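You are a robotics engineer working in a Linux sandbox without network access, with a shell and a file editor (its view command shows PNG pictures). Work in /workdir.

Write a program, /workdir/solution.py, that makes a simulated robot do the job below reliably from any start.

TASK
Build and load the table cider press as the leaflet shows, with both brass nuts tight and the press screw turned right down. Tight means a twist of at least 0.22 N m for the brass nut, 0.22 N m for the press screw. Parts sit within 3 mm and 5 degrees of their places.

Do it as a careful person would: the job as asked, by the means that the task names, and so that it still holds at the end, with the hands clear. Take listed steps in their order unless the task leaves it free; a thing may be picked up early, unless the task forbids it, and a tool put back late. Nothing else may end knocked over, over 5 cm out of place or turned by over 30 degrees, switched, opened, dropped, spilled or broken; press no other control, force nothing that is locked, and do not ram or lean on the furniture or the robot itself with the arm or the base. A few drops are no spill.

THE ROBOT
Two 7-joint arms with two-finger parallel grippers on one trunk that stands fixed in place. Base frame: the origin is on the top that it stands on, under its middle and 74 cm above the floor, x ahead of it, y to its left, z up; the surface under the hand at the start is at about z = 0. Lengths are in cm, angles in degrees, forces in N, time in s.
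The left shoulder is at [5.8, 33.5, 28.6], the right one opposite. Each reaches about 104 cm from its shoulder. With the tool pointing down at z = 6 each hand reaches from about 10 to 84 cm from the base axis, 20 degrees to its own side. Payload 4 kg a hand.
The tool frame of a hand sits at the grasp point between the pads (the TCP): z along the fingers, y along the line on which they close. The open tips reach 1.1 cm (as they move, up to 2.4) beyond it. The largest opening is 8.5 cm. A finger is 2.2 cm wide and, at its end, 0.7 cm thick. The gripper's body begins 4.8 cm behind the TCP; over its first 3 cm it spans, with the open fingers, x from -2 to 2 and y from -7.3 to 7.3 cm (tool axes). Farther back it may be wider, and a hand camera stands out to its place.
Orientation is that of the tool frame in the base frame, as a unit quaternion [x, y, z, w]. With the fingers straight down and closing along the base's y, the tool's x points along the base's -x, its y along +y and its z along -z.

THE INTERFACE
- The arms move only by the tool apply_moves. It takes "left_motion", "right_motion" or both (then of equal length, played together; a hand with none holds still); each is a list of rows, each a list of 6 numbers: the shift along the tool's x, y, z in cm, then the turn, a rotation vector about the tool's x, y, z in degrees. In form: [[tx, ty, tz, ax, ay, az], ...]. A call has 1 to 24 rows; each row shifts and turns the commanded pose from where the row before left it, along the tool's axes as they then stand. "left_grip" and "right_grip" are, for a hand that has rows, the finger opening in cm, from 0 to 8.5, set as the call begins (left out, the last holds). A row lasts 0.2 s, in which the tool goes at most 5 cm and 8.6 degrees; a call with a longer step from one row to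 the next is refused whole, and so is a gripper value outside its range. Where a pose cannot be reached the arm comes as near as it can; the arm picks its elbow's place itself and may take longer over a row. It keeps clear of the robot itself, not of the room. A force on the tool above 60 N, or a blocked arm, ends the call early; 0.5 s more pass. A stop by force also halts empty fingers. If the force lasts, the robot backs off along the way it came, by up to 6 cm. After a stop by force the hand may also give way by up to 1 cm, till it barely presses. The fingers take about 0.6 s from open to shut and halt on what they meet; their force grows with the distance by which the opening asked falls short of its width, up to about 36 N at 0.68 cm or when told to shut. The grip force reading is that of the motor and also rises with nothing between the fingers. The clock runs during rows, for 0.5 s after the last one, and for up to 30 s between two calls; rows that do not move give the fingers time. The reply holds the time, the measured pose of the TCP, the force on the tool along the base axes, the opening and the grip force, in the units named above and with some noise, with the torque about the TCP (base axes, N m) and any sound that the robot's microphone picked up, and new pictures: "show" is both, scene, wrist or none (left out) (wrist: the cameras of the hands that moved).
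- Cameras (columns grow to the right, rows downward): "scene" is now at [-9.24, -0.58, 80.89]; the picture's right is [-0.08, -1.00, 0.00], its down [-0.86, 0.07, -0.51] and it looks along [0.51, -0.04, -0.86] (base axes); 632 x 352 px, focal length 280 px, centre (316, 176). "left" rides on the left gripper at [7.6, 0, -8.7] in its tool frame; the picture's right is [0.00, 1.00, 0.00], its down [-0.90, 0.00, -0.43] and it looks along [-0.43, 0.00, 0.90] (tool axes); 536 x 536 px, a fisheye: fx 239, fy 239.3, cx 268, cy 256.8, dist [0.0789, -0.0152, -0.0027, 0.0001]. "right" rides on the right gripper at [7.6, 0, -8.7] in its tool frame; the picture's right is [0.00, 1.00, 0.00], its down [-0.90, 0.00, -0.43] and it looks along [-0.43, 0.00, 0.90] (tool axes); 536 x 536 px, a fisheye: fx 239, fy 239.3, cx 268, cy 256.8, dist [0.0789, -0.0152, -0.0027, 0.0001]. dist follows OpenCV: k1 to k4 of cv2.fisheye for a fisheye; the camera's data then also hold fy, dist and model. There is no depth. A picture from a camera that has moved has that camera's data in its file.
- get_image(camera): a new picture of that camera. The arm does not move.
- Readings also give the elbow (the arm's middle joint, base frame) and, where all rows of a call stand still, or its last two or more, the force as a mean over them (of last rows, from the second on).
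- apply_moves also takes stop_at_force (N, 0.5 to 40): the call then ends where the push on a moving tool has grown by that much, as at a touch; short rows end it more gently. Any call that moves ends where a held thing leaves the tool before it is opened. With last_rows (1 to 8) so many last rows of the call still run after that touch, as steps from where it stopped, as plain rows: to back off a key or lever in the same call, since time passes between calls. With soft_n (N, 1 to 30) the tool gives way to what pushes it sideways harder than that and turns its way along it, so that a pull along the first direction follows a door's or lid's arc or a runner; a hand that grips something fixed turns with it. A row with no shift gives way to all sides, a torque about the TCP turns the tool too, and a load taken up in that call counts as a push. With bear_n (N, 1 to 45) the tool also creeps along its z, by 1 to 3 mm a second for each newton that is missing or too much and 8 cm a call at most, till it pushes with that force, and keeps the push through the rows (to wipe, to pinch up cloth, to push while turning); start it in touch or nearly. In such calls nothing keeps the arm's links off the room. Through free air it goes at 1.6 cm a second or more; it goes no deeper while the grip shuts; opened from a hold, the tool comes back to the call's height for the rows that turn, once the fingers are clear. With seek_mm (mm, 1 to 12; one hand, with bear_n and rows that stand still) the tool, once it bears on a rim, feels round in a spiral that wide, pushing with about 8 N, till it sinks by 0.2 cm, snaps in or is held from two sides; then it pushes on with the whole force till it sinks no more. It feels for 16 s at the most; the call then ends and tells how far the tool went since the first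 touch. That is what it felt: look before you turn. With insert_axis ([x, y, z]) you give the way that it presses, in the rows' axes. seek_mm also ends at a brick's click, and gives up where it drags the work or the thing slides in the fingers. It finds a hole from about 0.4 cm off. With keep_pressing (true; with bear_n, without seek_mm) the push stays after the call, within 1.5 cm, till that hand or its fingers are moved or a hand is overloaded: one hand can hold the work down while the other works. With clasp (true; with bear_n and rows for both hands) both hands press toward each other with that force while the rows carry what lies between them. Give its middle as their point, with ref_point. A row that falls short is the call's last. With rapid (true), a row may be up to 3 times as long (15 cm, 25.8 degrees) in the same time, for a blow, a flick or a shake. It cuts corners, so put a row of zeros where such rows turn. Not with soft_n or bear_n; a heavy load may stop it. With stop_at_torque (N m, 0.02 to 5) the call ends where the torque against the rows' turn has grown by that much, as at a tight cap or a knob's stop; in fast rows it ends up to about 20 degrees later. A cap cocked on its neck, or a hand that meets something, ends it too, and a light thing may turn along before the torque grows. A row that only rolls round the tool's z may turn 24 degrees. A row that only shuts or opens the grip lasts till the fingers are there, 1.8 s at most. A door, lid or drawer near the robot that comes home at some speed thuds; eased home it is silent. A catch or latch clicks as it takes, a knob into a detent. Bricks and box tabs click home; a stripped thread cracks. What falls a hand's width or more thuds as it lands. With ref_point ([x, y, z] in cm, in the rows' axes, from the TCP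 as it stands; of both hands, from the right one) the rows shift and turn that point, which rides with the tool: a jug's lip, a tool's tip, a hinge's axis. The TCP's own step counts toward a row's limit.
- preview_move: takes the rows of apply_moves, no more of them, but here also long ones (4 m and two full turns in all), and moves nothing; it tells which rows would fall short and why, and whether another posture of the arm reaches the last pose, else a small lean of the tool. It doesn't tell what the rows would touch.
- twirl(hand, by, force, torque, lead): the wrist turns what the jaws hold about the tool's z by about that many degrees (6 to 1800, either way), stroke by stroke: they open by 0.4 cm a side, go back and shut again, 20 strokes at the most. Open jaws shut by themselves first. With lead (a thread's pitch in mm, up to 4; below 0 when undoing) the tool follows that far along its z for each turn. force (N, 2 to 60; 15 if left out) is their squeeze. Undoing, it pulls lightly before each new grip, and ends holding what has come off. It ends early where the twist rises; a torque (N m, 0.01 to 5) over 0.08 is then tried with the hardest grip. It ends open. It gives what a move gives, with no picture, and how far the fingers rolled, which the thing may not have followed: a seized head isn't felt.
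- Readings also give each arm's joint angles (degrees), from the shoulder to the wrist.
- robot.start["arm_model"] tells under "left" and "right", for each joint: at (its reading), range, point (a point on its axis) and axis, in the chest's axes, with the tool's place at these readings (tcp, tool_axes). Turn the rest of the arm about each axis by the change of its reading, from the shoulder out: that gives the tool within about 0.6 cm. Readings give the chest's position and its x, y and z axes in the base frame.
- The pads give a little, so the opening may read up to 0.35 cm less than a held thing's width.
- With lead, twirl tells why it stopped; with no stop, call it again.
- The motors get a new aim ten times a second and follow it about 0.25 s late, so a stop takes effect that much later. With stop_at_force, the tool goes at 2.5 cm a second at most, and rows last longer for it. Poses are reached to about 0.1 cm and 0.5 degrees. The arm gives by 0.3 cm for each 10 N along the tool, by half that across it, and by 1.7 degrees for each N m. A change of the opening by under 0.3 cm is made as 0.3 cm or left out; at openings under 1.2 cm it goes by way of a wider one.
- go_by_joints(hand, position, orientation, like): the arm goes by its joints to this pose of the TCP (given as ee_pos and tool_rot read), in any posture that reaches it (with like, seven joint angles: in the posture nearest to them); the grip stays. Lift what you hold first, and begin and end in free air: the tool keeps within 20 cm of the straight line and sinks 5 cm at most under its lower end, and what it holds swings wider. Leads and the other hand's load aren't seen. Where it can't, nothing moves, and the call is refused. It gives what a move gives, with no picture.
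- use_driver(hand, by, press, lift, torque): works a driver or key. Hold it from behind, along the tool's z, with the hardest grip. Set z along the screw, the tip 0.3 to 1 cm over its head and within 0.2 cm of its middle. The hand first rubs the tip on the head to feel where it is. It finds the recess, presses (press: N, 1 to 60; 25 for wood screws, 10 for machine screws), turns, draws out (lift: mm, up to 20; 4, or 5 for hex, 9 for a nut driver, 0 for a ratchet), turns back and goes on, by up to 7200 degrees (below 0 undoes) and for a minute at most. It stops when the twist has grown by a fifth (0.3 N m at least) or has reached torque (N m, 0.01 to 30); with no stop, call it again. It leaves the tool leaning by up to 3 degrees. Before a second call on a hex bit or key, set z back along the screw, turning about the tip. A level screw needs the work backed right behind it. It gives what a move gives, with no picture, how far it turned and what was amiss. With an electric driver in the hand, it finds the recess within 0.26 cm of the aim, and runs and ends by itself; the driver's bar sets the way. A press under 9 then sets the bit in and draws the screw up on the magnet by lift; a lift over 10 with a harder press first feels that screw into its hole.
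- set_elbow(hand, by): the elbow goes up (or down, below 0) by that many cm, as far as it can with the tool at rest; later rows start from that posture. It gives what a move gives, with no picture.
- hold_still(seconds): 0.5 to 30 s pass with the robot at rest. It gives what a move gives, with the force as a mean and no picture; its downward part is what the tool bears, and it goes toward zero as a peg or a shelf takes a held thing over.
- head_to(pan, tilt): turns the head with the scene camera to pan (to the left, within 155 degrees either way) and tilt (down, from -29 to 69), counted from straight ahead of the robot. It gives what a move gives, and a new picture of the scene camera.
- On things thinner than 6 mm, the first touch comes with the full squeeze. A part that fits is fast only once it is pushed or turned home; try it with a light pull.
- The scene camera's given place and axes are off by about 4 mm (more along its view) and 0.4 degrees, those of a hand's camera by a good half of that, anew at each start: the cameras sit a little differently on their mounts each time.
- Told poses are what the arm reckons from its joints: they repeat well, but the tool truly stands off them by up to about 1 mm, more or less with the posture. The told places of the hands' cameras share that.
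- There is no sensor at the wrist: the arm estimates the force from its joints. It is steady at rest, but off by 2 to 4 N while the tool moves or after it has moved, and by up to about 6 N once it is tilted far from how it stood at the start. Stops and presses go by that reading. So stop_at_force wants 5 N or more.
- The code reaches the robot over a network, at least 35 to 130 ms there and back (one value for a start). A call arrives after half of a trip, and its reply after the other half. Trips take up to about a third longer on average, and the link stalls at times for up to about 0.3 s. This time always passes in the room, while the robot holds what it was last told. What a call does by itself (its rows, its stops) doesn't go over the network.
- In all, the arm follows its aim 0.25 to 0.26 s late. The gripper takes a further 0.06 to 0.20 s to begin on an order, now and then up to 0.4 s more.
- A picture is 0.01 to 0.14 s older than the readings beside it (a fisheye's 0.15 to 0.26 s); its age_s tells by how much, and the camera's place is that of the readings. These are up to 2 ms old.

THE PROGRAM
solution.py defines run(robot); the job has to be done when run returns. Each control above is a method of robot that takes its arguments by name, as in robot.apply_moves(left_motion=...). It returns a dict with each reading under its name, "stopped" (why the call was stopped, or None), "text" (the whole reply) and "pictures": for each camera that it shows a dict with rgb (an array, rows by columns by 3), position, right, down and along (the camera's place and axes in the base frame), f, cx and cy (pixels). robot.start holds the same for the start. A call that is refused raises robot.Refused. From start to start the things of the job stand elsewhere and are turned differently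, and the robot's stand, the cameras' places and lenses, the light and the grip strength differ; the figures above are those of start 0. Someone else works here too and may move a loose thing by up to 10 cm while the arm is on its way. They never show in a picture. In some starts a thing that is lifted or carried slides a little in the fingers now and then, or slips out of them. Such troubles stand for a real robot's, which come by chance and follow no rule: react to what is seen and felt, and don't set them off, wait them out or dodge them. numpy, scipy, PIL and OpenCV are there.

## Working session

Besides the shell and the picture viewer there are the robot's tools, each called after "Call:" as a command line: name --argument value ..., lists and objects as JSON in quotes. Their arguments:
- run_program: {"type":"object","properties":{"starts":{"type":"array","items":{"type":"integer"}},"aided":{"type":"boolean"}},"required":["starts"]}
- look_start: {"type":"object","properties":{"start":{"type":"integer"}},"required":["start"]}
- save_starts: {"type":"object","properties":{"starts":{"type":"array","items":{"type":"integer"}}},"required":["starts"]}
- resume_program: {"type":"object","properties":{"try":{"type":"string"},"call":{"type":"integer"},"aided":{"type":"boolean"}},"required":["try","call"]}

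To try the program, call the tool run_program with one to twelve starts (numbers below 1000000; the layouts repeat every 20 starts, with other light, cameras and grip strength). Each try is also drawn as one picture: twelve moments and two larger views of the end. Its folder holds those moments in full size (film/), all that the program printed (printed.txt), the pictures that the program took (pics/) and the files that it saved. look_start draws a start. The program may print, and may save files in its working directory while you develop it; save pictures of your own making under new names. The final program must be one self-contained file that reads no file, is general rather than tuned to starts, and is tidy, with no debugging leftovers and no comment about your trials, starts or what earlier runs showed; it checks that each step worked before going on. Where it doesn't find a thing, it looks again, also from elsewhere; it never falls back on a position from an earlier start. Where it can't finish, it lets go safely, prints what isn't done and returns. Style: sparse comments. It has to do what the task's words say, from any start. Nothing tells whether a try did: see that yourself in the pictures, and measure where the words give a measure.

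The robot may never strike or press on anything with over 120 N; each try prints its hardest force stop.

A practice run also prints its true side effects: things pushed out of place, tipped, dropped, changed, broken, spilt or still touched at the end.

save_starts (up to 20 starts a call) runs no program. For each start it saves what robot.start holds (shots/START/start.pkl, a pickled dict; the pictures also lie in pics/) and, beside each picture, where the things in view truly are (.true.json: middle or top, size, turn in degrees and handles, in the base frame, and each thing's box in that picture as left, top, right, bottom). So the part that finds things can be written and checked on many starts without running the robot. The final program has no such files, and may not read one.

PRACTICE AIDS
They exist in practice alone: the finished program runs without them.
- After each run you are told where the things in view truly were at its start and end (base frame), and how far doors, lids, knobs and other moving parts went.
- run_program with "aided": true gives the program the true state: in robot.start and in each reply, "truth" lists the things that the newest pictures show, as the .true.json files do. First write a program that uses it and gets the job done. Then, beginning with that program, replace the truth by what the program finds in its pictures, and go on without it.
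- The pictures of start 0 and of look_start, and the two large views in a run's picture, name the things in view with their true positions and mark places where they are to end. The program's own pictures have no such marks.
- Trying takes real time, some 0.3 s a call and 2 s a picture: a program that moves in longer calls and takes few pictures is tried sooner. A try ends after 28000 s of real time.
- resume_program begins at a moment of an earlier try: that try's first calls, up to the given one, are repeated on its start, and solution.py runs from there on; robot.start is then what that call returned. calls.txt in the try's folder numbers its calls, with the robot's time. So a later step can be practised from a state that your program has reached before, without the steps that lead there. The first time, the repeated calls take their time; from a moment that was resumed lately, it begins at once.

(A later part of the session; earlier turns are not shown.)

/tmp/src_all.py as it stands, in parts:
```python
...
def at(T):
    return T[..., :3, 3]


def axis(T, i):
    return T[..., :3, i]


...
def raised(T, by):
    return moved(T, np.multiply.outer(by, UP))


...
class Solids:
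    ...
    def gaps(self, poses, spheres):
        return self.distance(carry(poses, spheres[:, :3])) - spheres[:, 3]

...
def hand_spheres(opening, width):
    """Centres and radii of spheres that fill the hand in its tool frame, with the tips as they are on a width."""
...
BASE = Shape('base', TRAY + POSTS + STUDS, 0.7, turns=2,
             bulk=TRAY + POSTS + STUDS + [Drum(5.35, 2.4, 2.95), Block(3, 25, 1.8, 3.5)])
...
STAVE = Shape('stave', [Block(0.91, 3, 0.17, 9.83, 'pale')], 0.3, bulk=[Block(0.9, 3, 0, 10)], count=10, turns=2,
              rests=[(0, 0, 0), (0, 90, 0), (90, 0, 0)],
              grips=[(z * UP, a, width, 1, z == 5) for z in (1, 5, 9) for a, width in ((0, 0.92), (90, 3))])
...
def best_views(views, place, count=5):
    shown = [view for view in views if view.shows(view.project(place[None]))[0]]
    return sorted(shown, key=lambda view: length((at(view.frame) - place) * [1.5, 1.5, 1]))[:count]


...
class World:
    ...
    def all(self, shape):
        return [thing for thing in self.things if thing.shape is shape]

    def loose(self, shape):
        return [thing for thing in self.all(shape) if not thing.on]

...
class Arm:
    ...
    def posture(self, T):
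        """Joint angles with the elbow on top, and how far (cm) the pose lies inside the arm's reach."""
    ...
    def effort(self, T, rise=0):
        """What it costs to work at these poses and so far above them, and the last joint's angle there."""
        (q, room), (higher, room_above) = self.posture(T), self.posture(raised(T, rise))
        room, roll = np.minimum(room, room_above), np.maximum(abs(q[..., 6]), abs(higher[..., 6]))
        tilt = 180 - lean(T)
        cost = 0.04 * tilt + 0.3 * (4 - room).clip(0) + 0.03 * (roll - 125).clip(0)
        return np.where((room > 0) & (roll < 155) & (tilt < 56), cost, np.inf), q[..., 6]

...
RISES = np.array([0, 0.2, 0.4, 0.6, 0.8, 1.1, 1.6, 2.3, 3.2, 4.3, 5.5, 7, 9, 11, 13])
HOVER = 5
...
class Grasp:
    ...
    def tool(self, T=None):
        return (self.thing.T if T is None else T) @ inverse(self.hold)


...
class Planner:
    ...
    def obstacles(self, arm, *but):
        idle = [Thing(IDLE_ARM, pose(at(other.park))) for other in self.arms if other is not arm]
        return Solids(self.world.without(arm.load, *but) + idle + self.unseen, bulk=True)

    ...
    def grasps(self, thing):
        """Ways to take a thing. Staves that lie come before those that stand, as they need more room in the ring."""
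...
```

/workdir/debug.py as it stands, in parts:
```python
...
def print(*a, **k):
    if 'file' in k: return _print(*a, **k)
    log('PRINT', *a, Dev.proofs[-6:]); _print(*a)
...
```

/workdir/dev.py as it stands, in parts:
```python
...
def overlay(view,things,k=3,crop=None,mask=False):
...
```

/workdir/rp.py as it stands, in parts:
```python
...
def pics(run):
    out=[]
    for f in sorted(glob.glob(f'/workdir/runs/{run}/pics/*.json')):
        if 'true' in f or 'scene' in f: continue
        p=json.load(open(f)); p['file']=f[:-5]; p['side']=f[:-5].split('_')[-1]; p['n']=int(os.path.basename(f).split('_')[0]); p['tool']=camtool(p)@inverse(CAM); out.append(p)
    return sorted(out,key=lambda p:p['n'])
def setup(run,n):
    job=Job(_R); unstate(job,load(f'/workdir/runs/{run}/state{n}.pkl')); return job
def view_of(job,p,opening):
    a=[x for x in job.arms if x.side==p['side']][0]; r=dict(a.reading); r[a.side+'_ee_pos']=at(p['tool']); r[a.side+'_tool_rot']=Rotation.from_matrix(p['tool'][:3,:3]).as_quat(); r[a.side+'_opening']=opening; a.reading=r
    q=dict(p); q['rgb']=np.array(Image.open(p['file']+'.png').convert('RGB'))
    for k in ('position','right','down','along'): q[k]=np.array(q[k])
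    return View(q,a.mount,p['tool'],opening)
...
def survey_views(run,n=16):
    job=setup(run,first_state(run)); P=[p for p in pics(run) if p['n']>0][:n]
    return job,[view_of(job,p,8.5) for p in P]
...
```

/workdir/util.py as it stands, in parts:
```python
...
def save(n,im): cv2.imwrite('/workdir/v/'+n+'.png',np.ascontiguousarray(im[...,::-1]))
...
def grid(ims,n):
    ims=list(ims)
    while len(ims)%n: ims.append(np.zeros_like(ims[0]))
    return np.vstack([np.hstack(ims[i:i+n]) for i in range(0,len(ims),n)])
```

View /workdir/runs/016_start69/film.png

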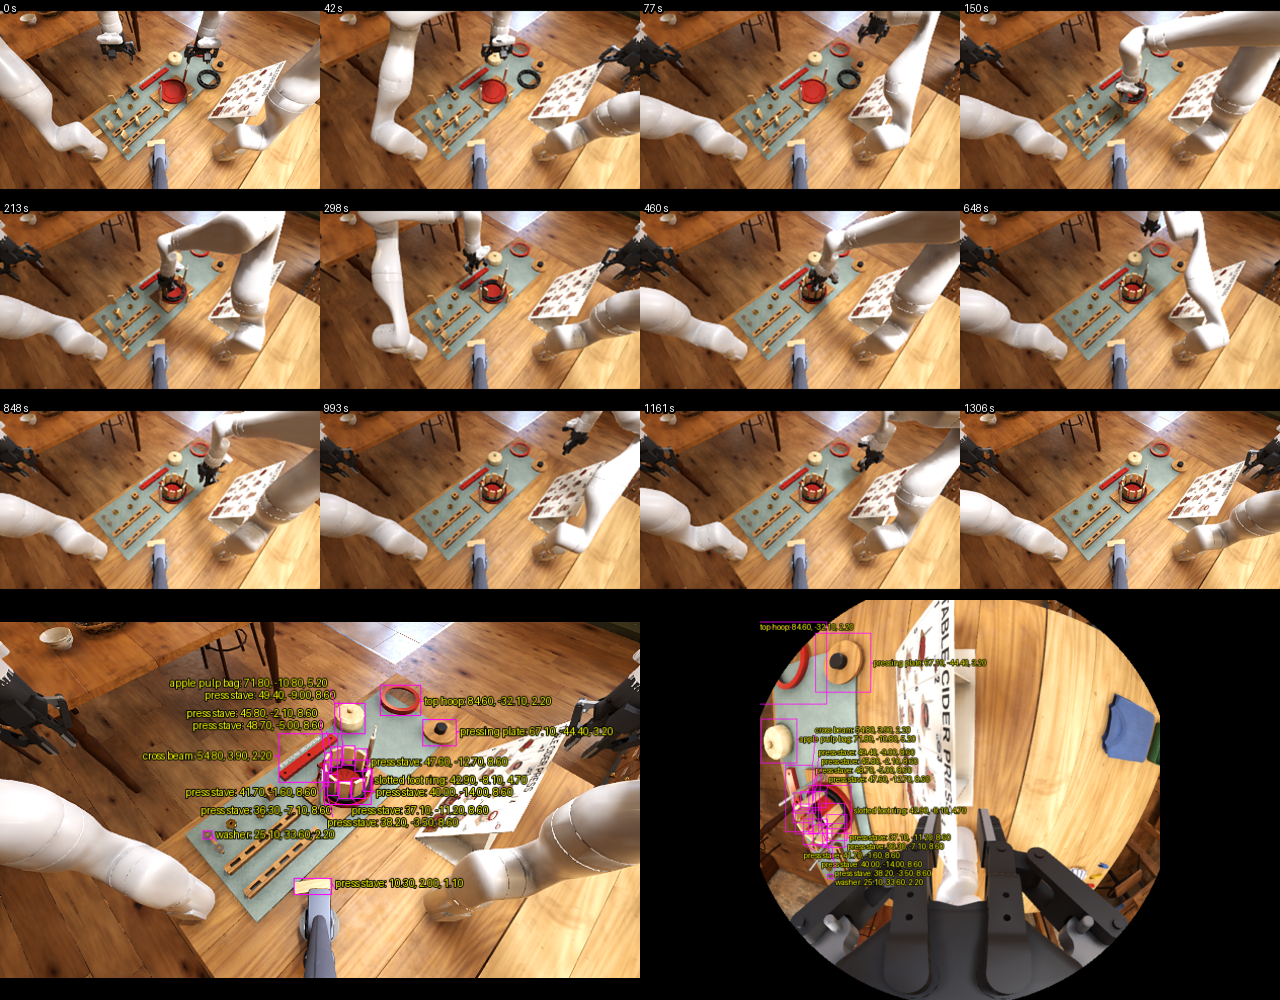

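```bash
cd /workdir; cut -c1-260 runs/016_start69/log.txt | head -120
```

```text
[4 10]    call set_elbow {'by': 20} [44.49 -8.9  30.01] F [2.0, -0.4, -1.8] T [0.19, 0.26, -0.03] o 8.53 j7 114.1  ['right hand out of reach, approached as far as the arm can: row 1']
[12 30]    call set_elbow {'by': 20} [ 41.89 -10.11  30.16] F [-1.0, -1.0, -0.2] T [0.3, 0.0, 0.19] o 8.53 j7 -127.9  ['left hand out of reach, approached as far as the arm can: row 1']
[15 37]    call set_elbow {'by': 20} [41.47 -6.68 30.05] F [-0.4, -1.2, 0.1] T [0.29, -0.15, 0.09] o 8.53 j7 -10.0  ['left hand out of reach, approached as far as the arm can: row 1']
[18 44]    call set_elbow {'by': 20} [44.69 -7.73 29.97] F [-0.2, -0.2, 0.8] T [0.12, 0.13, -0.01] o 8.53 j7 112.8  ['left hand out of reach, approached as far as the arm can: row 1']
[27 60]    call set_elbow {'by': 20} [ 5.59 15.79 29.36] F [-0.1, -0.5, 0.6] T [0.14, 0.09, 0.02] o 8.53 j7 -87.7  ['left hand out of reach, approached as far as the arm can: row 1']
[34 71]    call set_elbow {'by': 20} [30.04 52.94 37.7 ] F [-0.6, -1.7, 0.4] T [0.22, -0.03, 0.14] o 8.53 j7 -9.9  ['left hand out of reach, approached as far as the arm can: row 1']
[38 78]    call set_elbow {'by': 20} [ 59.42 -37.89  29.34] F [2.2, 1.6, -2.2] T [-0.08, 0.32, 0.02] o 8.53 j7 16.7  ['right hand out of reach, approached as far as the arm can: row 1']
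[43 84] SURVEY [array([ 0.14,  0.1 ,  0.03, -0.01, -0.02, -0.02]), array([-0.22,  0.05,  0.01, -0.21,  0.06,  0.05])] missing [] 
      base [42.8 -8.  11.2] 0.78  
      mat [46.3 -4.5  0.6] 1.00  
      foot ring [ 54.4 -34.1   2.3] 0.62  
      top hoop [ 84.5 -32.1   2.2] 0.73  
      pulp bag [ 71.8 -10.9   5.2] 0.63  
      pressing plate [ 67.1 -44.5   3.2] 0.62  
      beam [54.8  3.9  2.2] 0.85  
      rack [23.3 16.3  2.2] 0.87  
      rack [17.  10.   2.2] 0.79  
      stave [ 36.1 -17.7   6.2] 0.69  
      stave [25.1 23.   6.2] 0.83  
      stave [12.9 18.7  6.2] 0.65  
      stave [25.8 -3.5  6.2] 0.74  
      stave [18.1 27.3  6.2] 0.70  
      stave [20.8 12.5  6.2] 0.68  
      stave [ 5.2 16.4  6.2] 0.72  
      stave [34.6 28.8  6.2] 0.67  
      stave [10.4  2.   1.3] 0.65 86 
      stave [13.8 37.9  0.5] 0.69  
      screw holder [39.3 16.   3.2] 0.85  
      brass nut [32.1 18.5  2.1] 0.79  
      brass nut [28.3 26.9  2.1] 0.76  
      washer [25.  33.7  2.2] 0.63  
      washer [20.8 29.4  2.2] 0.61  
      press screw [41.7 22.3  3.1] 0.52 75
[43 84] BRING foot ring
[43 84]  plan right 1.69 [ 54.36 -34.15   2.27] w 2.39 tilt 0.0 0.0 to [42.84 -8.    4.67] 
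[45 117]  confirm [ 0.   -0.01  0.  ] [(' ring', 0.87)] err [-0.04 -0.06 -0.03] lean 0.0/0
[45 117]  plan right 1.68 [ 54.36 -34.16   2.27] w 2.39 tilt 0.0 0.0 to [42.84 -8.    4.67] 
[47 121]  confirm [ 0.01 -0.    0.  ] [(' ring', 0.86)] err [-0.03 -0.07 -0.03] lean 0.0/0
[51 128]  picked 2.39
[54 136]  sight hold [-0.  0.  0.] [0. 0. 0.] seat [-0.03 -0.13  0.  ] [0.89, 0.82, 0.22, 0.23, 0.18, 0.63] err [ 0.01 -0.07  0.  ] lean 0.2/0
[57 139]  sight hold [0. 0. 0.] [0. 0. 0.] seat [-0.    0.02  0.  ] [0.9, 0.78, 0.25, 0.2, 0.16, 0.63] err [-0.05 -0.02  0.  ] lean 0.2/0
[60 143]  release at [ 0.07 -0.03  0.53] F [0.3, -1.7, -1.0]
[63 147]  seated [ 0.06 -0.05 -0.  ] [(' ring', 0.89)] err [ 0.06 -0.06 -0.03] lean 0.0/0
[63 147] BRING stave
[63 147]  plan right 8.33 [25.82 -3.51  6.2 ] w 3 tilt 0.0 0.0 to [ 47.62 -12.81   8.6 ] 
[65 151]  confirm [-0.05 -0.01  0.  ] [('stave', 0.77)] err [ 0.06 -0.02  0.  ] lean 0.0/0
[65 151]  plan right 8.22 [25.76 -3.52  6.2 ] w 3 tilt 0.0 0.0 to [ 47.62 -12.81   8.6 ] 
[67 154]  confirm [-0. -0.  0.] [('stave', 0.73)] err [ 0.06 -0.02  0.  ] lean 0.0/0
[71 161]  picked 3.0
[73 165]  sight hold [-0.  0.  0.] [-0.  0.  0.] seat [-0.01  0.02 -0.  ] [0.47, 0.28, 0.12, 0.18, 0.21, 0.7] err [-0.01 -0.02 -0.05] lean 0.2/0
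[76 171]  sight hold [0. 0. 0.] [ 0. -0. -0.] seat [-0.01  0.03  0.  ] [0.38, 0.25, 0.16, 0.17, 0.23, 0.81] err [ 0.03 -0.    0.  ] lean 0.4/0
[79 174]    call apply_moves {'stop_at_force': 6.5} [ 47.63 -12.69  15.98] F [1.3, -0.3, -2.1] T [0.22, 0.39, 0.08] o 3.0 j7 106.0 stopped in row 5 (right hand): the force on the tool changed by as muc []
[80 177]  release at [-0.    0.   -0.02] F [1.0, -0.5, 0.5]
[83 180]  seated [-0.    0.03  0.  ] [('stave', 0.83)] err [ 0.01 -0.03  0.  ] lean 0.2/0
[83 180] BRING stave
[83 180]  plan right 8.77 [20.77 12.45  6.2 ] w 3 tilt 0.0 0.0 to [38.09 -3.48  8.6 ] 
[85 185]  confirm [ 0.01 -0.11  0.  ] [('stave', 0.96), ('stave', 0.92), ('stave', 0.73)] err [ 0.09 -0.06  0.  ] lean 0.0/0
[85 185]  plan right 8.52 [20.79 12.34  6.2 ] w 3 tilt 0.0 0.0 to [38.09 -3.48  8.6 ] 
[87 187]  confirm [-0.03 -0.01 -0.  ] [('stave', 0.85), ('stave', 0.84), ('stave', 0.8)] err [ 0.06 -0.07  0.  ] lean 0.0/0
[91 194]  picked 3.0
[94 202]  sight hold [-0.  0. -0.] [-0. -0.  0.] seat [-0.02 -0.04 -0.  ] [0.89, 0.56, 0.61, 0.59, 0.6, 0.63] err [-0.03 -0.07 -0.05] lean 0.2/0
[97 208]  sight hold [-0. -0. -0.] [0. 0. 0.] seat [-0.02 -0.04  0.  ] [0.86, 0.75, 0.6, 0.6, 0.61, 0.59] err [-0.05 -0.02  0.  ] lean 0.4/1
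[100 213]    call apply_moves {'stop_at_force': 6.5} [38.05 -3.57 14.04] F [1.1, 1.1, -1.6] T [0.05, 0.19, 0.07] o 3.0 j7 -74.3 stopped in row 11 (right hand): the force on the tool changed by as mu []
[100 213]  release at [0.03 0.02 0.04] F [1.1, 1.1, -1.6]
[103 216]  seated [ 0.11 -0.02  0.  ] [('stave', 0.66)] err [-0.04 -0.08  0.  ] lean 0.1/0
[103 216] BRING stave
[103 216]  plan left 8.27 [13.78 37.86  0.45] w 3 tilt 45.0 45.0 to [ 39.89 -14.16   8.6 ] 
[106 226]    call set_elbow {'by': 20} [10.35 45.01 17.62] F [0.1, -2.7, 0.6] T [0.61, -0.06, 0.22] o 8.53 j7 -23.0  ['left hand out of reach, approached as far as the arm can: row 1']
[107 226]  confirm [0.11 0.05 0.  ] [('stave', 0.95), ('stave', 0.64)] err [-0.01  0.11 -0.05] lean 90.0/90
[107 226]  plan left 7.3 [13.89 37.91  0.45] w 3 tilt 45.0 45.0 to [ 39.89 -14.16   8.6 ] 
[108 228]    call apply_moves {'left_grip': 4.8} [10.56 42.96 16.32] F [-0.1, -1.0, 1.3] T [0.61, 0.14, -0.1] o 4.83 j7 -22.7  ["left hand out of reach, approached as far as the arm can: row 2 (row 2: the arm would meet the robot's body; short by 1.0 cm and 0.
[109 229]    call set_elbow {'by': 20} [10.56 42.96 16.3 ] F [-0.3, -1.5, 0.1] T [0.52, 0.13, 0.02] o 4.83 j7 -16.6  ['left hand out of reach, approached as far as the arm can: row 1']
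[111 231]  confirm [-0.01 -0.    0.  ] [('stave', 0.95), ('stave', 0.7)] err [-0.02  0.1  -0.05] lean 90.0/90
[115 238]  picked 3.0
[116 242]    call apply_moves {} [10.65 41.78 25.6 ] F [-0.8, -0.7, 0.2] T [0.36, -0.05, -0.09] o 3.0 j7 -12.2  ["left hand out of reach, approached as far as the arm can: row 7 (row 7: the arm would meet the robot's body; short by 2.1 cm and 0.0 degrees)"]
[119 252]    call set_elbow {'by': 20} [47.49 29.68  9.04] F [-1.9, -0.5, 0.7] T [0.43, 0.11, 0.21] o 3.0 j7 135.6  []
[120 258]    call apply_moves {} [ 41.   -11.43  24.82] F [-2.1, -0.5, 1.5] T [0.49, -0.15, 0.23] o 3.0 j7 83.7  ['heard: thud']
[122 259]  sight hold [-0. -0. -0.] [0. 0. 0.] seat [ 0.13  0.25 -0.  ] [0.58, 0.61, 0.63, 0.58, 0.53, 0.5, 0.47, 0.24, 0.25, 0.52, 0.01, 0.01, 0.03, 0.52, 0.01, 0.03, 0.03, 0.02, 0.04, 0.04, 0.04, 0.41] err [ 0.07 -0.01  0.08] lean 0.1/0
[125 265]  sight hold [-0. -0.  0.] [0. 0. 0.] seat [ 0.02  0.04 -0.  ] [0.83, 0.86, 0.78, 0.71, 0.47, 0.85, 0.76, 0.45, 0.18, 0.8, 0.02, 0.03, 0.02, 0.83, 0.04, 0.03, 0.03, 0.83, 0.04, 0.04, 0.04, None] err [-0.    0.01  0.14] lean 0.3/1
[128 270]  release at [ 0.03 -0.02  0.12] F [-1.4, -0.3, 6.7]
[131 274]  seated [ 0.11 -0.01  0.  ] [('stave', 0.86)] err [0.14 0.12 0.  ] lean 0.2/0
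[131 274] BRING stave
[131 274]  plan left 8.11 [34.6 28.8  6.2] w 0.92 tilt 0.0 0.0 to [36.39 -6.94  8.6 ] 
[133 279] PRINT Trying again: a press screw has moved [('stave', 0.75), ('stave', 0.9), ('screw', 0.0)]
[139 287]    call set_elbow {'by': 20} [45.41 19.83 22.37] F [-1.2, -0.5, -0.3] T [0.1, -0.13, -0.1] o 4.81 j7 88.1  ['left hand out of reach, approached as far as the arm can: row 1']
[142 291]    call set_elbow {'by': 20} [50.76 29.67 22.29] F [-0.7, -2.3, 0.5] T [0.38, -0.07, -0.04] o 4.77 j7 75.0  ['left hand out of reach, approached as far as the arm can: row 1']
[143 292] REVIEW (array([41.72, 22.25]), 22) missing ['press screw'] top hoop [ 84.5 -32.1   2.2] 0.73 ; pulp bag [ 71.8 -10.9   5.2] 0.63 ; pressing plate [ 67.1 -44.5   3.2] 0.62 ; beam [55.1  4.   2.2] 0.85 ; stave [ 36.1 -17.7   6.2] 0.69 ; stave [25.2 22.
[143 292] BRING stave
[143 292]  plan left 8.1 [ 36.05 -17.69   6.2 ] w 3 tilt 0.0 0.0 to [45.92 -1.94  8.6 ] 
[144 298]    call apply_moves {} [45.85  3.45 21.27] F [0.0, -1.2, 0.1] T [0.24, 0.23, -0.03] o 4.77 j7 47.8  ['left hand out of reach, approached as far as the arm can: row 8 (row 8: joint 1 at its end (1 is at the shoulder); short by 4.4 cm and 6.0 degrees)'
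[145 298]    call set_elbow {'by': 20} [45.85  3.5  21.28] F [-0.3, -1.1, 0.1] T [0.25, 0.18, -0.06] o 4.77 j7 47.8  ['left hand out of reach, approached as far as the arm can: row 1']
[146 299]    call apply_moves {} [45.85  3.4  21.28] F [0.0, -0.5, 0.7] T [0.09, 0.26, 0.03] o 4.81 j7 46.2  ['left hand out of reach, approached as far as the arm can: row 1 (row 1: joint 1 at its end (1 is at the shoulder); short by 0.8 cm and 1.0 degrees)']
[146 299] PRINT Trying again: the hand falls short of a pose [('screw', 0.07), ('screw', 0.25), ('screw', 0.12), ('screw', 0.1), ('screw', 0.14), ('screw', 0.09)]
[146 299] BRING stave
[146 299]  plan left 8.35 [34.68 28.76  6.2 ] w 3 tilt 0.0 0.0 to [48.86 -4.81  8.6 ] 
[148 306]    call set_elbow {'by': 20} [27.8  28.05 20.66] F [-0.7, -2.0, 1.1] T [0.23, -0.09, -0.11] o 4.77 j7 -22.8  ['left hand out of reach, approached as far as the arm can: row 1']
[149 307]  confirm [ 0.   -0.01  0.  ] [('stave', 0.69), ('stave', 0.87)] err [0.08 0.06 0.  ] lean 0.0/0
[149 307]  plan left 8.19 [34.68 28.76  6.2 ] w 3 tilt 0.0 0.0 to [48.86 -4.81  8.6 ] 
[151 310]  confirm [-0.02 -0.01  0.  ] [('stave', 0.8), ('stave', 0.87)] err [0.07 0.05 0.  ] lean 0.0/0
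[155 316]  picked 3.0
[157 322]  sight hold [ 0.  0. -0.] [ 0.  0. -0.] seat [-0.04 -0.1   0.  ] [0.53, 0.33, 0.27, 0.27, 0.21, 0.76] err [ 0.04  0.04 -0.01] lean 0.2/1
[160 328]  sight hold [0. 0. 0.] [ 0. -0. -0.] seat [ 0.03 -0.03  0.  ] [0.59, 0.56, 0.17, 0.62, 0.59, 0.87] err [ 0.1  -0.01 -0.06] lean 0.4/0
[163 332]  release at [-0.03 -0.08 -0.03] F [-1.4, -0.3, 2.8]
[166 336]  seated [-0.02 -0.02 -0.  ] [('stave', 0.76)] err [ 0.02  0.04 -0.  ] lean 0.2/0
[166 336] BRING stave
[166 336]  plan left 9.09 [ 36.05 -17.69   6.2 ] w 0.92 tilt 0.0 0.0 to [ 37.12 -11.21   8.6 ] 
[168 340]  confirm [-0.03 -0.06  0.  ] [('stave', 0.67)] err [0.12 0.05 0.  ] lean 0.0/0
[168 340]  plan left 8.9 [ 36.02 -17.75   6.2 ] w 0.92 tilt 0.0 0.0 to [ 37.12 -11.21   8.6 ] 
[170 343]  confirm [-0.03  0.    0.  ] [('stave', 0.75)] err [0.09 0.05 0.  ] lean 0.0/0
[174 349]  picked 0.88
[176 352]  sight hold [-0.  0.  0.] [0. 0. 0.] seat [-0.05  0.14  0.  ] [0.69, 0.42, 0.31, 0.5, 0.54, 0.79] err [ 0.06  0.06 -0.01] lean 0.2/0
[179 358]  sight hold [-0.  0.  0.] [ 0. -0. -0.] seat [-0.01 -0.    0.  ] [0.47, 0.36, 0.37, 0.33, 0.38, 0.85] err [ 0.05  0.02 -0.04] lean 0.5/1
[182 363]  release at [ 0.06 -0.05  0.01] F [0.2, -0.6, 2.2]
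[185 366]  seated [ 0.06 -0.04  0.  ] [('stave', 0.79)] err [0.01 0.08 0.  ] lean 0.5/0
[185 366] BRING stave
[185 366]  plan left 9.03 [25.21 22.93  6.2 ] w 0.92 tilt 12.0 12.0 to [45.84 -1.97  8.6 ] 
[187 371]  confirm [ 0.    0.03 -0.  ] [('stave', 0.8), ('stave', 0.86), ('stave', 0.7)] err [0.01 0.06 0.  ] lean 0.0/0
[187 371]  plan left 9.0 [25.21 22.96  6.2 ] w 0.92 tilt 12.0 12.0 to [45.84 -1.97  8.6 ] 
[189 374]  confirm [ 0.01 -0.01 -0.  ] [('stave', 0.8), ('stave', 0.86), ('stave', 0.68)] err [0.01 0.05 0.  ] lean 0.0/0
[193 380]  picked 0.88
```

```bash
cd /workdir; sed -n 105,124p runs/016_start69/calls.txt | cut -c1-700; ls runs/016_start69 | head; grep -E "^\[(108|116|117|118|119|120|144|146) " runs/016_start69/log.txt
```

```text
105 223.5 s apply_moves
106 225.5 s set_elbow
107 226.4 s apply_moves
108 227.5 s apply_moves
109 228.7 s set_elbow
110 230.5 s apply_moves
111 231.4 s apply_moves
112 233.7 s apply_moves
113 235.1 s apply_moves
114 236.5 s apply_moves
115 238.1 s apply_moves
116 242.1 s apply_moves
117 247.4 s apply_moves
118 248.2 s apply_moves
119 252.2 s set_elbow
120 257.6 s apply_moves
121 258.3 s apply_moves
122 259.2 s apply_moves
123 260.2 s apply_moves
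124 264.2 s apply_moves
calls.txt
film
film.png
log.txt
pics
printed.txt
solution.py
state103.pkl
state115.pkl
state131.pkl
[108 228]    call apply_moves {'left_grip': 4.8} [10.56 42.96 16.32] F [-0.1, -1.0, 1.3] T [0.61, 0.14, -0.1] o 4.83 j7 -22.7  ["left hand out of reach, approached as far as the arm can: row 2 (row 2: the arm would meet the robot's body; short by 1.0 cm and 0.0 degrees)"]
[116 242]    call apply_moves {} [10.65 41.78 25.6 ] F [-0.8, -0.7, 0.2] T [0.36, -0.05, -0.09] o 3.0 j7 -12.2  ["left hand out of reach, approached as far as the arm can: row 7 (row 7: the arm would meet the robot's body; short by 2.1 cm and 0.0 degrees)"]
[119 252]    call set_elbow {'by': 20} [47.49 29.68  9.04] F [-1.9, -0.5, 0.7] T [0.43, 0.11, 0.21] o 3.0 j7 135.6  []
[120 258]    call apply_moves {} [ 41.   -11.43  24.82] F [-2.1, -0.5, 1.5] T [0.49, -0.15, 0.23] o 3.0 j7 83.7  ['heard: thud']
[144 298]    call apply_moves {} [45.85  3.45 21.27] F [0.0, -1.2, 0.1] T [0.24, 0.23, -0.03] o 4.77 j7 47.8  ['left hand out of reach, approached as far as the arm can: row 8 (row 8: joint 1 at its end (1 is at the shoulder); short by 4.4 cm and 6.0 degrees)']
[146 299]    call apply_moves {} [45.85  3.4  21.28] F [0.0, -0.5, 0.7] T [0.09, 0.26, 0.03] o 4.81 j7 46.2  ['left hand out of reach, approached as far as the arm can: row 1 (row 1: joint 1 at its end (1 is at the shoulder); short by 0.8 cm and 1.0 degrees)']
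[146 299] PRINT Trying again: the hand falls short of a pose [('screw', 0.07), ('screw', 0.25), ('screw', 0.12), ('screw', 0.1), ('screw', 0.14), ('screw', 0.09)]
[146 299] BRING stave
[146 299]  plan left 8.35 [34.68 28.76  6.2 ] w 3 tilt 0.0 0.0 to [48.86 -4.81  8.6 ] 
```

```bash
cd /workdir; grep -h "out of reach" runs/01[56]_*/log.txt | grep -v set_elbow | cut -c1-330 | wc -l; grep "out of reach" runs/01[56]_*/log.txt | grep -v set_elbow | sed 's/runs.//; s/.log.txt//; s/F \[.*\] o / o /; s/out of reach, approached as far as the arm can//' | cut -c1-260
```

```text
4
016_start69:[108 228]    call apply_moves {'left_grip': 4.8} [10.56 42.96 16.32]  o 4.83 j7 -22.7  ["left hand : row 2 (row 2: the arm would meet the robot's body; short by 1.0 cm and 0.0 degrees)"]
016_start69:[116 242]    call apply_moves {} [10.65 41.78 25.6 ]  o 3.0 j7 -12.2  ["left hand : row 7 (row 7: the arm would meet the robot's body; short by 2.1 cm and 0.0 degrees)"]
016_start69:[144 298]    call apply_moves {} [45.85  3.45 21.27]  o 4.77 j7 47.8  ['left hand : row 8 (row 8: joint 1 at its end (1 is at the shoulder); short by 4.4 cm and 6.0 degrees)']
016_start69:[146 299]    call apply_moves {} [45.85  3.4  21.28]  o 4.81 j7 46.2  ['left hand : row 1 (row 1: joint 1 at its end (1 is at the shoulder); short by 0.8 cm and 1.0 degrees)']
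```

```bash
cd /workdir; cat rp.py; cat dev.py | head -80; ls runs/016_start69/*.pkl; ls runs/016_start69/pics | head -50
```

```text
# offline replay helpers for dev runs
from dev import *
import json
from PIL import Image
RESUME=''
_d=open('/workdir/debug.py').read(); exec(_d[:_d.index('def true_near')].replace("def log(","def _log("))
_S=survey(20)[0]['start']
class _R: start=_S; Refused=Exception
def camtool(p):
    u,_,v=np.linalg.svd(np.column_stack([p[k] for k in ('right','down','along')])); T=np.eye(4); T[:3,:3]=u@v; T[:3,3]=p['position']; return T
_a=Arm(_R,'left'); CAM=inverse(_a.T)@camtool(_S['pictures']['left'])
def pics(run):
    out=[]
    for f in sorted(glob.glob(f'/workdir/runs/{run}/pics/*.json')):
        if 'true' in f or 'scene' in f: continue
        p=json.load(open(f)); p['file']=f[:-5]; p['side']=f[:-5].split('_')[-1]; p['n']=int(os.path.basename(f).split('_')[0]); p['tool']=camtool(p)@inverse(CAM); out.append(p)
    return sorted(out,key=lambda p:p['n'])
def setup(run,n):
    job=Job(_R); unstate(job,load(f'/workdir/runs/{run}/state{n}.pkl')); return job
def view_of(job,p,opening):
    a=[x for x in job.arms if x.side==p['side']][0]; r=dict(a.reading); r[a.side+'_ee_pos']=at(p['tool']); r[a.side+'_tool_rot']=Rotation.from_matrix(p['tool'][:3,:3]).as_quat(); r[a.side+'_opening']=opening; a.reading=r
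    q=dict(p); q['rgb']=np.array(Image.open(p['file']+'.png').convert('RGB'))
    for k in ('position','right','down','along'): q[k]=np.array(q[k])
    return View(q,a.mount,p['tool'],opening)
def first_state(run): return min(int(os.path.basename(f)[5:-4]) for f in glob.glob(f'/workdir/runs/{run}/state*.pkl'))
def survey_views(run,n=16):
    job=setup(run,first_state(run)); P=[p for p in pics(run) if p['n']>0][:n]
    return job,[view_of(job,p,8.5) for p in P]
def truth0(run):
    f=sorted(glob.glob(f'/workdir/runs/{run}/pics/*scene*.true.json'))
    return json.load(open(f[0])) if f else None
import glob,pickle,time,os
src=''.join(open(f).read() for f in sorted(glob.glob('/workdir/src/*.py')))
exec(compile(src,'/tmp/src_all.py','exec')); open('/tmp/src_all.py','w').write(src)
from util import load,save,grid
np.set_printoptions(precision=2,suppress=True,linewidth=200)
def survey(k):
    S=load(glob.glob(f'/workdir/runs/0*_start{k}/survey.pkl')[0]); M={'left':np.zeros(6),'right':np.zeros(6)}
    V=[View(v[1],M[v[0]],v[2],v[3]) for v in S['views']]; T=S['start']['truth']
    w=[t for t in T if t['name']=='washer'][0]['centre']
    return S,V,M,T,np.array([w[0]+17.68,w[1]-41.68,1.2])
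def overlay(view,things,k=3,crop=None,mask=False):
    im=view.rgb.copy()
    if mask: im[view.clear==0]+=(0,0,70)
    im=cv2.resize(im.clip(0,255).astype('u1'),None,fx=k,fy=k,interpolation=cv2.INTER_CUBIC); so=Solids(things)
    for t in things:
        if not hasattr(t.shape,'edges') or t.shape is MAT: continue
        for u in view.open_edges(t,so)[1]: cv2.circle(im,(int(round((u[0]+.5)*k-.5)),int(round((u[1]+.5)*k-.5))),1,(0,255,0),-1)
    if crop is not None:
        c=(view.project(np.array(crop[0],float))*k).astype(int); h=crop[1]//2; im=np.pad(im,((2000,2000),(2000,2000),(0,0)))[c[1]-h+2000:c[1]+h+2000,c[0]-h+2000:c[0]+h+2000]
    return im
def restore(k):
    M0,L=pickle.load(open(f'/tmp/w{k}.pkl','rb')); S,V,M,T,C=survey(k)
    for s in M: M[s][:]=M0[s]
    W=World([np.array([5.8,33.5,28.6]),np.array([5.8,-33.5,28.6])]); names={s.name:s for s in FIXTURES+PARTS+(MAT,)}
    for n,Tm,fl,tr in L:
        if isinstance(n,str): t=Thing(names[n],Tm)
        else: o=Obstacle([Block(.1,.1,-1,0)]); o.bulk=n; t=Thing(o,Tm)
        t.flat=fl; t.trust=tr; W.things.append(t)
    return W,V,S,T,C
runs/016_start69/state103.pkl
runs/016_start69/state115.pkl
runs/016_start69/state131.pkl
runs/016_start69/state143.pkl
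runs/016_start69/state146.pkl
runs/016_start69/state155.pkl
runs/016_start69/state166.pkl
runs/016_start69/state174.pkl
runs/016_start69/state185.pkl
runs/016_start69/state193.pkl
runs/016_start69/state204.pkl
runs/016_start69/state213.pkl
runs/016_start69/state223.pkl
runs/016_start69/state231.pkl
runs/016_start69/state242.pkl
runs/016_start69/state250.pkl
runs/016_start69/state262.pkl
runs/016_start69/state301.pkl
runs/016_start69/state340.pkl
runs/016_start69/state380.pkl
runs/016_start69/state421.pkl
runs/016_start69/state43.pkl
runs/016_start69/state459.pkl
runs/016_start69/state501.pkl
runs/016_start69/state51.pkl
runs/016_start69/state540.pkl
runs/016_start69/state578.pkl
runs/016_start69/state616.pkl
runs/016_start69/state63.pkl
runs/016_start69/state654.pkl
runs/016_start69/state71.pkl
runs/016_start69/state83.pkl
runs/016_start69/state91.pkl
000_left.json
000_left.png
000_right.json
000_right.png
000_scene.json
000_scene.png
006_right.json
006_right.png
009_right.json
009_right.png
012_right.json
012_right.png
017_left.json
017_left.png
021_left.json
021_left.png
025_left.json
025_left.png
028_left.json
028_left.png
030_left.json
030_left.png
033_left.json
033_left.png
037_left.json
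037_left.png
039_left.json
039_left.png
042_left.json
042_left.png
047_right.json
047_right.png
051_right.json
051_right.png
053_right.json
053_right.png
056_right.json
056_right.png
059_right.json
059_right.png
061_right.json
061_right.png
070_right.json
070_right.png
073_right.json
073_right.png
080_right.json
080_right.png
083_right.json
083_right.png
```

```bash
cd /workdir; cat > y1.py <<'E'
from rp import *
run='016_start69'
job=setup(run,262); W=job.world
st=W.loose(STAVE)[0]; print(st.T, st.trust)
P=pics(run); ims=[]
V=[view_of(job,p,8.5) for p in P if p['n']>300][:40]
V=best_views(V,st.middle,3)
for v in V:
    im=overlay(v,[st],3,(st.middle,600))
    ims.append(im)
from PIL import Image
sc=np.array(Image.open(f'runs/{run}/pics/000_scene.png').convert('RGB'))[200:350,240:390]
ims.append(cv2.resize(sc,(600,600),interpolation=cv2.INTER_CUBIC))
save('a',grid(ims,2))
pl=job.planner
for g in pl.grasps(st):
    T=g.tool()
    e=[a.posture(T)[1] for a in job.arms]; e2=[a.effort(T,HOVER)[0] for a in job.arms]
    line=raised(T,RISES); gap=pl.obstacles(job.arms[0],st).gaps(line,hand_spheres(g.width+.9,g.width)).min()
    if axis(T,1)[0]>0: print(at(T),axis(T,2),g.width,np.array(e),np.array(e2),round(gap,2))
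E
python3 y1.py
```

```text
[[ 0.06 -0.98 -0.19 11.36]
 [ 0.08 -0.18  0.98 -2.86]
 [-0.99 -0.07  0.07  0.9 ]
 [ 0.    0.    0.    1.  ]] 0.6482353719996791
[11.07 -1.9   2.71] [ 0.07  0.01 -1.  ] 3 [-0.34 -0.85] [inf inf] -2.38
[11.13 -2.18  2.9 ] [ 0.03  0.22 -0.98] 3 [-10.65  -0.27] [inf inf] -1.5
[11.02 -1.61  2.9 ] [ 0.11 -0.19 -0.98] 3 [-2.03 -1.1 ] [inf inf] -3.5
[11.19 -2.45  2.97] [-0.01  0.41 -0.91] 3 [-8.12  0.2 ] [inf inf] -0.63
[10.98 -1.34  2.97] [ 0.14 -0.39 -0.91] 3 [-3.02 -7.35] [inf inf] -3.46
[11.24 -2.69  2.93] [-0.05  0.59 -0.81] 3 [-11.61   0.59] [inf inf] -0.0
[10.94 -1.09  2.93] [ 0.17 -0.57 -0.81] 3 [-3.64 -8.93] [inf inf] -3.18
[11.29 -2.86  2.82] [-0.08  0.7  -0.71] 3 [-13.45   0.85] [inf inf] 0.17
[10.92 -0.92  2.82] [ 0.18 -0.69 -0.71] 3 [ -3.92 -12.17] [inf inf] -2.89
[11.32 -2.96  2.7 ] [-0.1   0.78 -0.61] 3 [-13.15   1.03] [inf inf] -0.95
[10.91 -0.81  2.7 ] [ 0.19 -0.77 -0.61] 3 [ -4.06 -13.24] [inf inf] -3.13
[10.32  2.02  2.71] [ 0.07  0.01 -1.  ] 3 [-1.5  -1.23] [inf inf] -3.45
[10.37  1.74  2.9 ] [ 0.03  0.22 -0.98] 3 [-9.61 -0.58] [inf inf] -3.5
[10.27  2.31  2.9 ] [ 0.11 -0.19 -0.98] 3 [-2.77 -0.57] [inf inf] -2.79
[10.43  1.47  2.97] [-0.01  0.41 -0.91] 3 [-8.36 -0.02] [inf inf] -3.0
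[10.22  2.58  2.97] [ 0.14 -0.39 -0.91] 3 [-3.58 -7.87] [inf inf] -1.92
[10.49  1.22  2.93] [-0.05  0.59 -0.81] 3 [-8.38  0.43] [inf inf] -3.04
[10.19  2.83  2.93] [ 0.17 -0.57 -0.81] 3 [ -4.09 -12.81] [inf inf] -1.1
[10.53  1.06  2.82] [-0.08  0.7  -0.71] 3 [-10.85   0.72] [inf inf] -2.76
[10.17  2.99  2.82] [ 0.18 -0.69 -0.71] 3 [ -4.33 -15.75] [inf inf] -2.33
[10.56  0.95  2.7 ] [-0.1   0.78 -0.61] 3 [-11.32   0.92] [inf inf] -2.41
[10.15  3.11  2.7 ] [ 0.19 -0.77 -0.61] 3 [ -4.44 -16.09] [inf inf] -4.83
[9.56 5.94 3.52] [ 0.07  0.01 -1.  ] 3 [-2.35 -0.3 ] [inf inf] -0.6
[9.62 5.66 3.7 ] [ 0.03  0.22 -0.98] 3 [-1.38 -0.97] [inf inf] -1.95
[9.51 6.22 3.7 ] [ 0.11 -0.19 -0.98] 3 [-3.38 -3.96] [inf inf] 0.17
[9.67 5.39 3.78] [-0.01  0.41 -0.91] 3 [-8.22 -0.29] [inf inf] -3.23
[9.47 6.5  3.78] [ 0.14 -0.39 -0.91] 3 [ -4.06 -10.56] [inf inf] 0.22
[9.73 5.14 3.74] [-0.05  0.59 -0.81] 3 [-7.52  0.23] [inf inf] -3.39
[9.43 6.75 3.74] [ 0.17 -0.57 -0.81] 3 [ -4.49 -16.61] [inf inf] -2.35
[9.77 4.98 3.63] [-0.08  0.7  -0.71] 3 [-7.89  0.56] [inf inf] -3.28
[9.41 6.91 3.63] [ 0.18 -0.69 -0.71] 3 [ -4.69 -19.3 ] [inf inf] -5.89
[9.8  4.87 3.51] [-0.1   0.78 -0.61] 3 [-9.04  0.79] [inf inf] -3.28
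[9.4  7.02 3.51] [ 0.19 -0.77 -0.61] 3 [ -4.78 -18.57] [inf inf] -7.88
```

View /workdir/v/a.png

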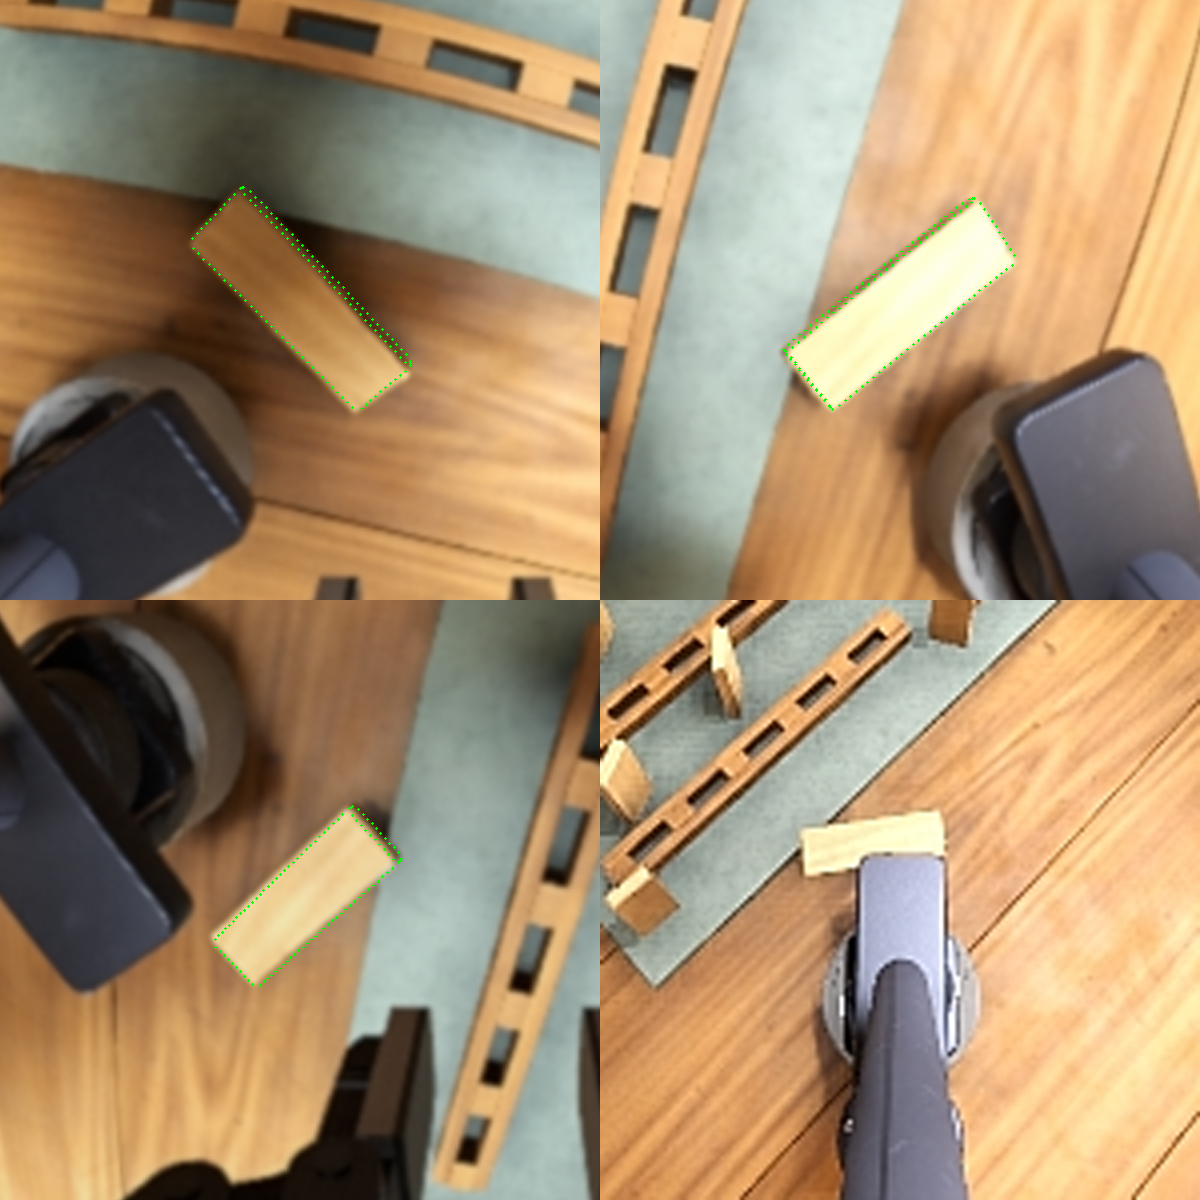

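```bash
cd /workdir; grep -E "nut|PRINT" runs/016_start66/log.txt | cut -c1-420 | head -40; ls runs/016_start66/*.pkl | tr '\n' ' '; cat > y2.py <<'E'
from rp import *
run='016_start66'
job,V=survey_views(run); W=job.world
P=pics(run); ims=[]
c=np.array([42.7,26.5,1.5])
V2=[view_of(job,p,8.5) for p in P if p['n']>480]
for v in best_views(V,c,2)+best_views(V2,c,7):
    ims.append(overlay(v,[W.all(BASE)[0]],8,(c,400)))
save('a',grid(ims,3))
E
python3 y2.py
```

```text
[40 86] SURVEY [array([ 0.04,  0.06,  0.31, -0.31, -0.02, -0.01]), array([ 0.05,  0.1 ,  0.42, -0.15,  0.19,  0.09])] missing ['brass nut'] 
      brass nut [23.8 24.7  2.1] 0.82  
[384 744] BRING brass nut
[386 749]  confirm [ 0.05 -0.12 -0.  ] [('s nut', 0.94)] 
[388 752]  confirm [-0.01  0.   -0.  ] [('s nut', 0.87)] 
[403 777]  seated [-0.04  0.01  0.  ] [('s nut', 0.74)] 
[403 777] BRING brass nut
[442 853] REVIEW (array([48, -2]), 58) missing ['brass nut'] press screw [34.5 12.   3.1] 0.62 75;
[442 853] PRINT Trying again: a brass nut is not to be found [('s nut', 0.23), ('s nut', 0.2), ('s nut', 0.11), ('s nut', 0.09), ('s nut', 0.1), ('s nut', 0.08)]
[442 853] BRING brass nut
[482 937] REVIEW (array([48, -2]), 58) missing ['brass nut'] press screw [34.5 12.1  3.1] 0.62 74;
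[482 937] PRINT Trying again: a brass nut is not to be found [('s nut', 0.26), ('s nut', 0.24), ('s nut', 0.12), ('s nut', 0.1), ('s nut', 0.09), ('s nut', 0.15)]
[482 937] BRING brass nut
[521 1019] REVIEW (array([48, -2]), 58) missing ['brass nut'] press screw [34.5 12.1  3.1] 0.62 74;
[521 1019] PRINT Trying again: a brass nut is not to be found [('s nut', 0.15), ('s nut', 0.13), ('s nut', 0.12), ('s nut', 0.1), ('s nut', 0.12), ('s nut', 0.09)]
[521 1019] BRING brass nut
[561 1091] REVIEW (array([48, -2]), 58) missing ['brass nut'] press screw [34.5 12.1  3.1] 0.62 74;
[561 1091] PRINT Trying again: a brass nut is not to be found [('s nut', 0.26), ('s nut', 0.24), ('s nut', 0.19), ('s nut', 0.11), ('s nut', 0.1), ('s nut', 0.14)]
[561 1091] BRING brass nut
[599 1156] REVIEW (array([48, -2]), 58) missing ['brass nut'] press screw [34.5 12.   3.1] 0.62 74;
[599 1156] PRINT Trying again: a brass nut is not to be found [('s nut', 0.21), ('s nut', 0.17), ('s nut', 0.12), ('s nut', 0.12), ('s nut', 0.08), ('s nut', 0.08)]
[599 1156] BRING brass nut
[638 1236] REVIEW (array([48, -2]), 58) missing ['brass nut'] press screw [34.5 12.1  3.1] 0.62 74;
[638 1236] PRINT Trying again: a brass nut is not to be found [('s nut', 0.24), ('s nut', 0.13), ('s nut', 0.11), ('s nut', 0.12), ('s nut', 0.09), ('s nut', 0.06)]
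[638 1236] BRING brass nut
[678 1319] REVIEW (array([48, -2]), 58) missing ['brass nut'] press screw [34.5 12.   3.1] 0.62 74;
[678 1319] PRINT Trying again: a brass nut is not to be found [('s nut', 0.17), ('s nut', 0.17), ('s nut', 0.19), ('s nut', 0.18), ('s nut', 0.1), ('s nut', 0.08)]
[678 1319] BRING brass nut
[717 1388] REVIEW (array([48, -2]), 58) missing ['brass nut'] press screw [34.6 12.1  3.1] 0.62 75;
[717 1388] PRINT Trying again: a brass nut is not to be found [('s nut', 0.2), ('s nut', 0.18), ('s nut', 0.18), ('s nut', 0.1), ('s nut', 0.11), ('s nut', 0.11)]
[717 1388] BRING brass nut
[756 1462] REVIEW (array([48, -2]), 58) missing ['brass nut'] press screw [34.5 12.1  3.1] 0.62 74; brass nut [43.3 26.7  0.9] 0.31 ;
[758 1470] PRINT Trying again: the brass nut is not where it was [('s nut', 0.23), ('s nut', 0.21)]
[766 1481] REVIEW (array([43.25, 26.7 ]), 22) missing ['brass nut'] press screw [34.6 12.1  3.1] 0.62 74;
[766 1481] BRING brass nut
[805 1548] REVIEW (array([48, -2]), 58) missing ['brass nut'] press screw [34.6 12.1  3.1] 0.62 74;
[805 1548] PRINT Stopping: a brass nut is not to be found [('s nut', 0.24), ('s nut', 0.28), ('s nut', 0.1), ('s nut', 0.09), ('s nut', 0.07), ('s nut', 0.07)]
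[806 1555] PRINT Not done: brass nut, 1 of 2 in place [('s nut', 0.24), ('s nut', 0.28), ('s nut', 0.1), ('s nut', 0.09), ('s nut', 0.07), ('s nut', 0.07)]
[806 1555] PRINT Not done: press screw, 0 of 1 in place [('s nut', 0.24), ('s nut', 0.28), ('s nut', 0.1), ('s nut', 0.09), ('s nut', 0.07), ('s nut', 0.07)]
runs/016_start66/state100.pkl runs/016_start66/state108.pkl runs/016_start66/state119.pkl runs/016_start66/state127.pkl runs/016_start66/state138.pkl runs/016_start66/state147.pkl runs/016_start66/state165.pkl runs/016_start66/state173.pkl runs/016_start66/state184.pkl runs/016_start66/state193.pkl runs/016_start66/state205.pkl runs/016_start66/state213.pkl runs/016_start66/state224.pkl runs/016_start66/state233.pkl runs/016_start66/state244.pkl runs/016_start66/state253.pkl runs/016_start66/state265.pkl runs/016_start66/state276.pkl runs/016_start66/state287.pkl runs/016_start66/state295.pkl runs/016_start66/state307.pkl runs/016_start66/state315.pkl runs/016_start66/state327.pkl runs/016_start66/state335.pkl runs/016_start66/state346.pkl runs/016_start66/state354.pkl runs/016_start66/state365.pkl runs/016_start66/state373.pkl runs/016_start66/state384.pkl runs/016_start66/state392.pkl runs/016_start66/state40.pkl runs/016_start66/state403.pkl runs/016_start66/state442.pkl runs/016_start66/state48.pkl runs/016_start66/state482.pkl runs/016_start66/state521.pkl runs/016_start66/state561.pkl runs/016_start66/state59.pkl runs/016_start66/state599.pkl runs/016_start66/state638.pkl runs/016_start66/state67.pkl runs/016_start66/state678.pkl runs/016_start66/state717.pkl runs/016_start66/state766.pkl runs/016_start66/state78.pkl runs/016_start66/state806.pkl runs/016_start66/state86.pkl 
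```

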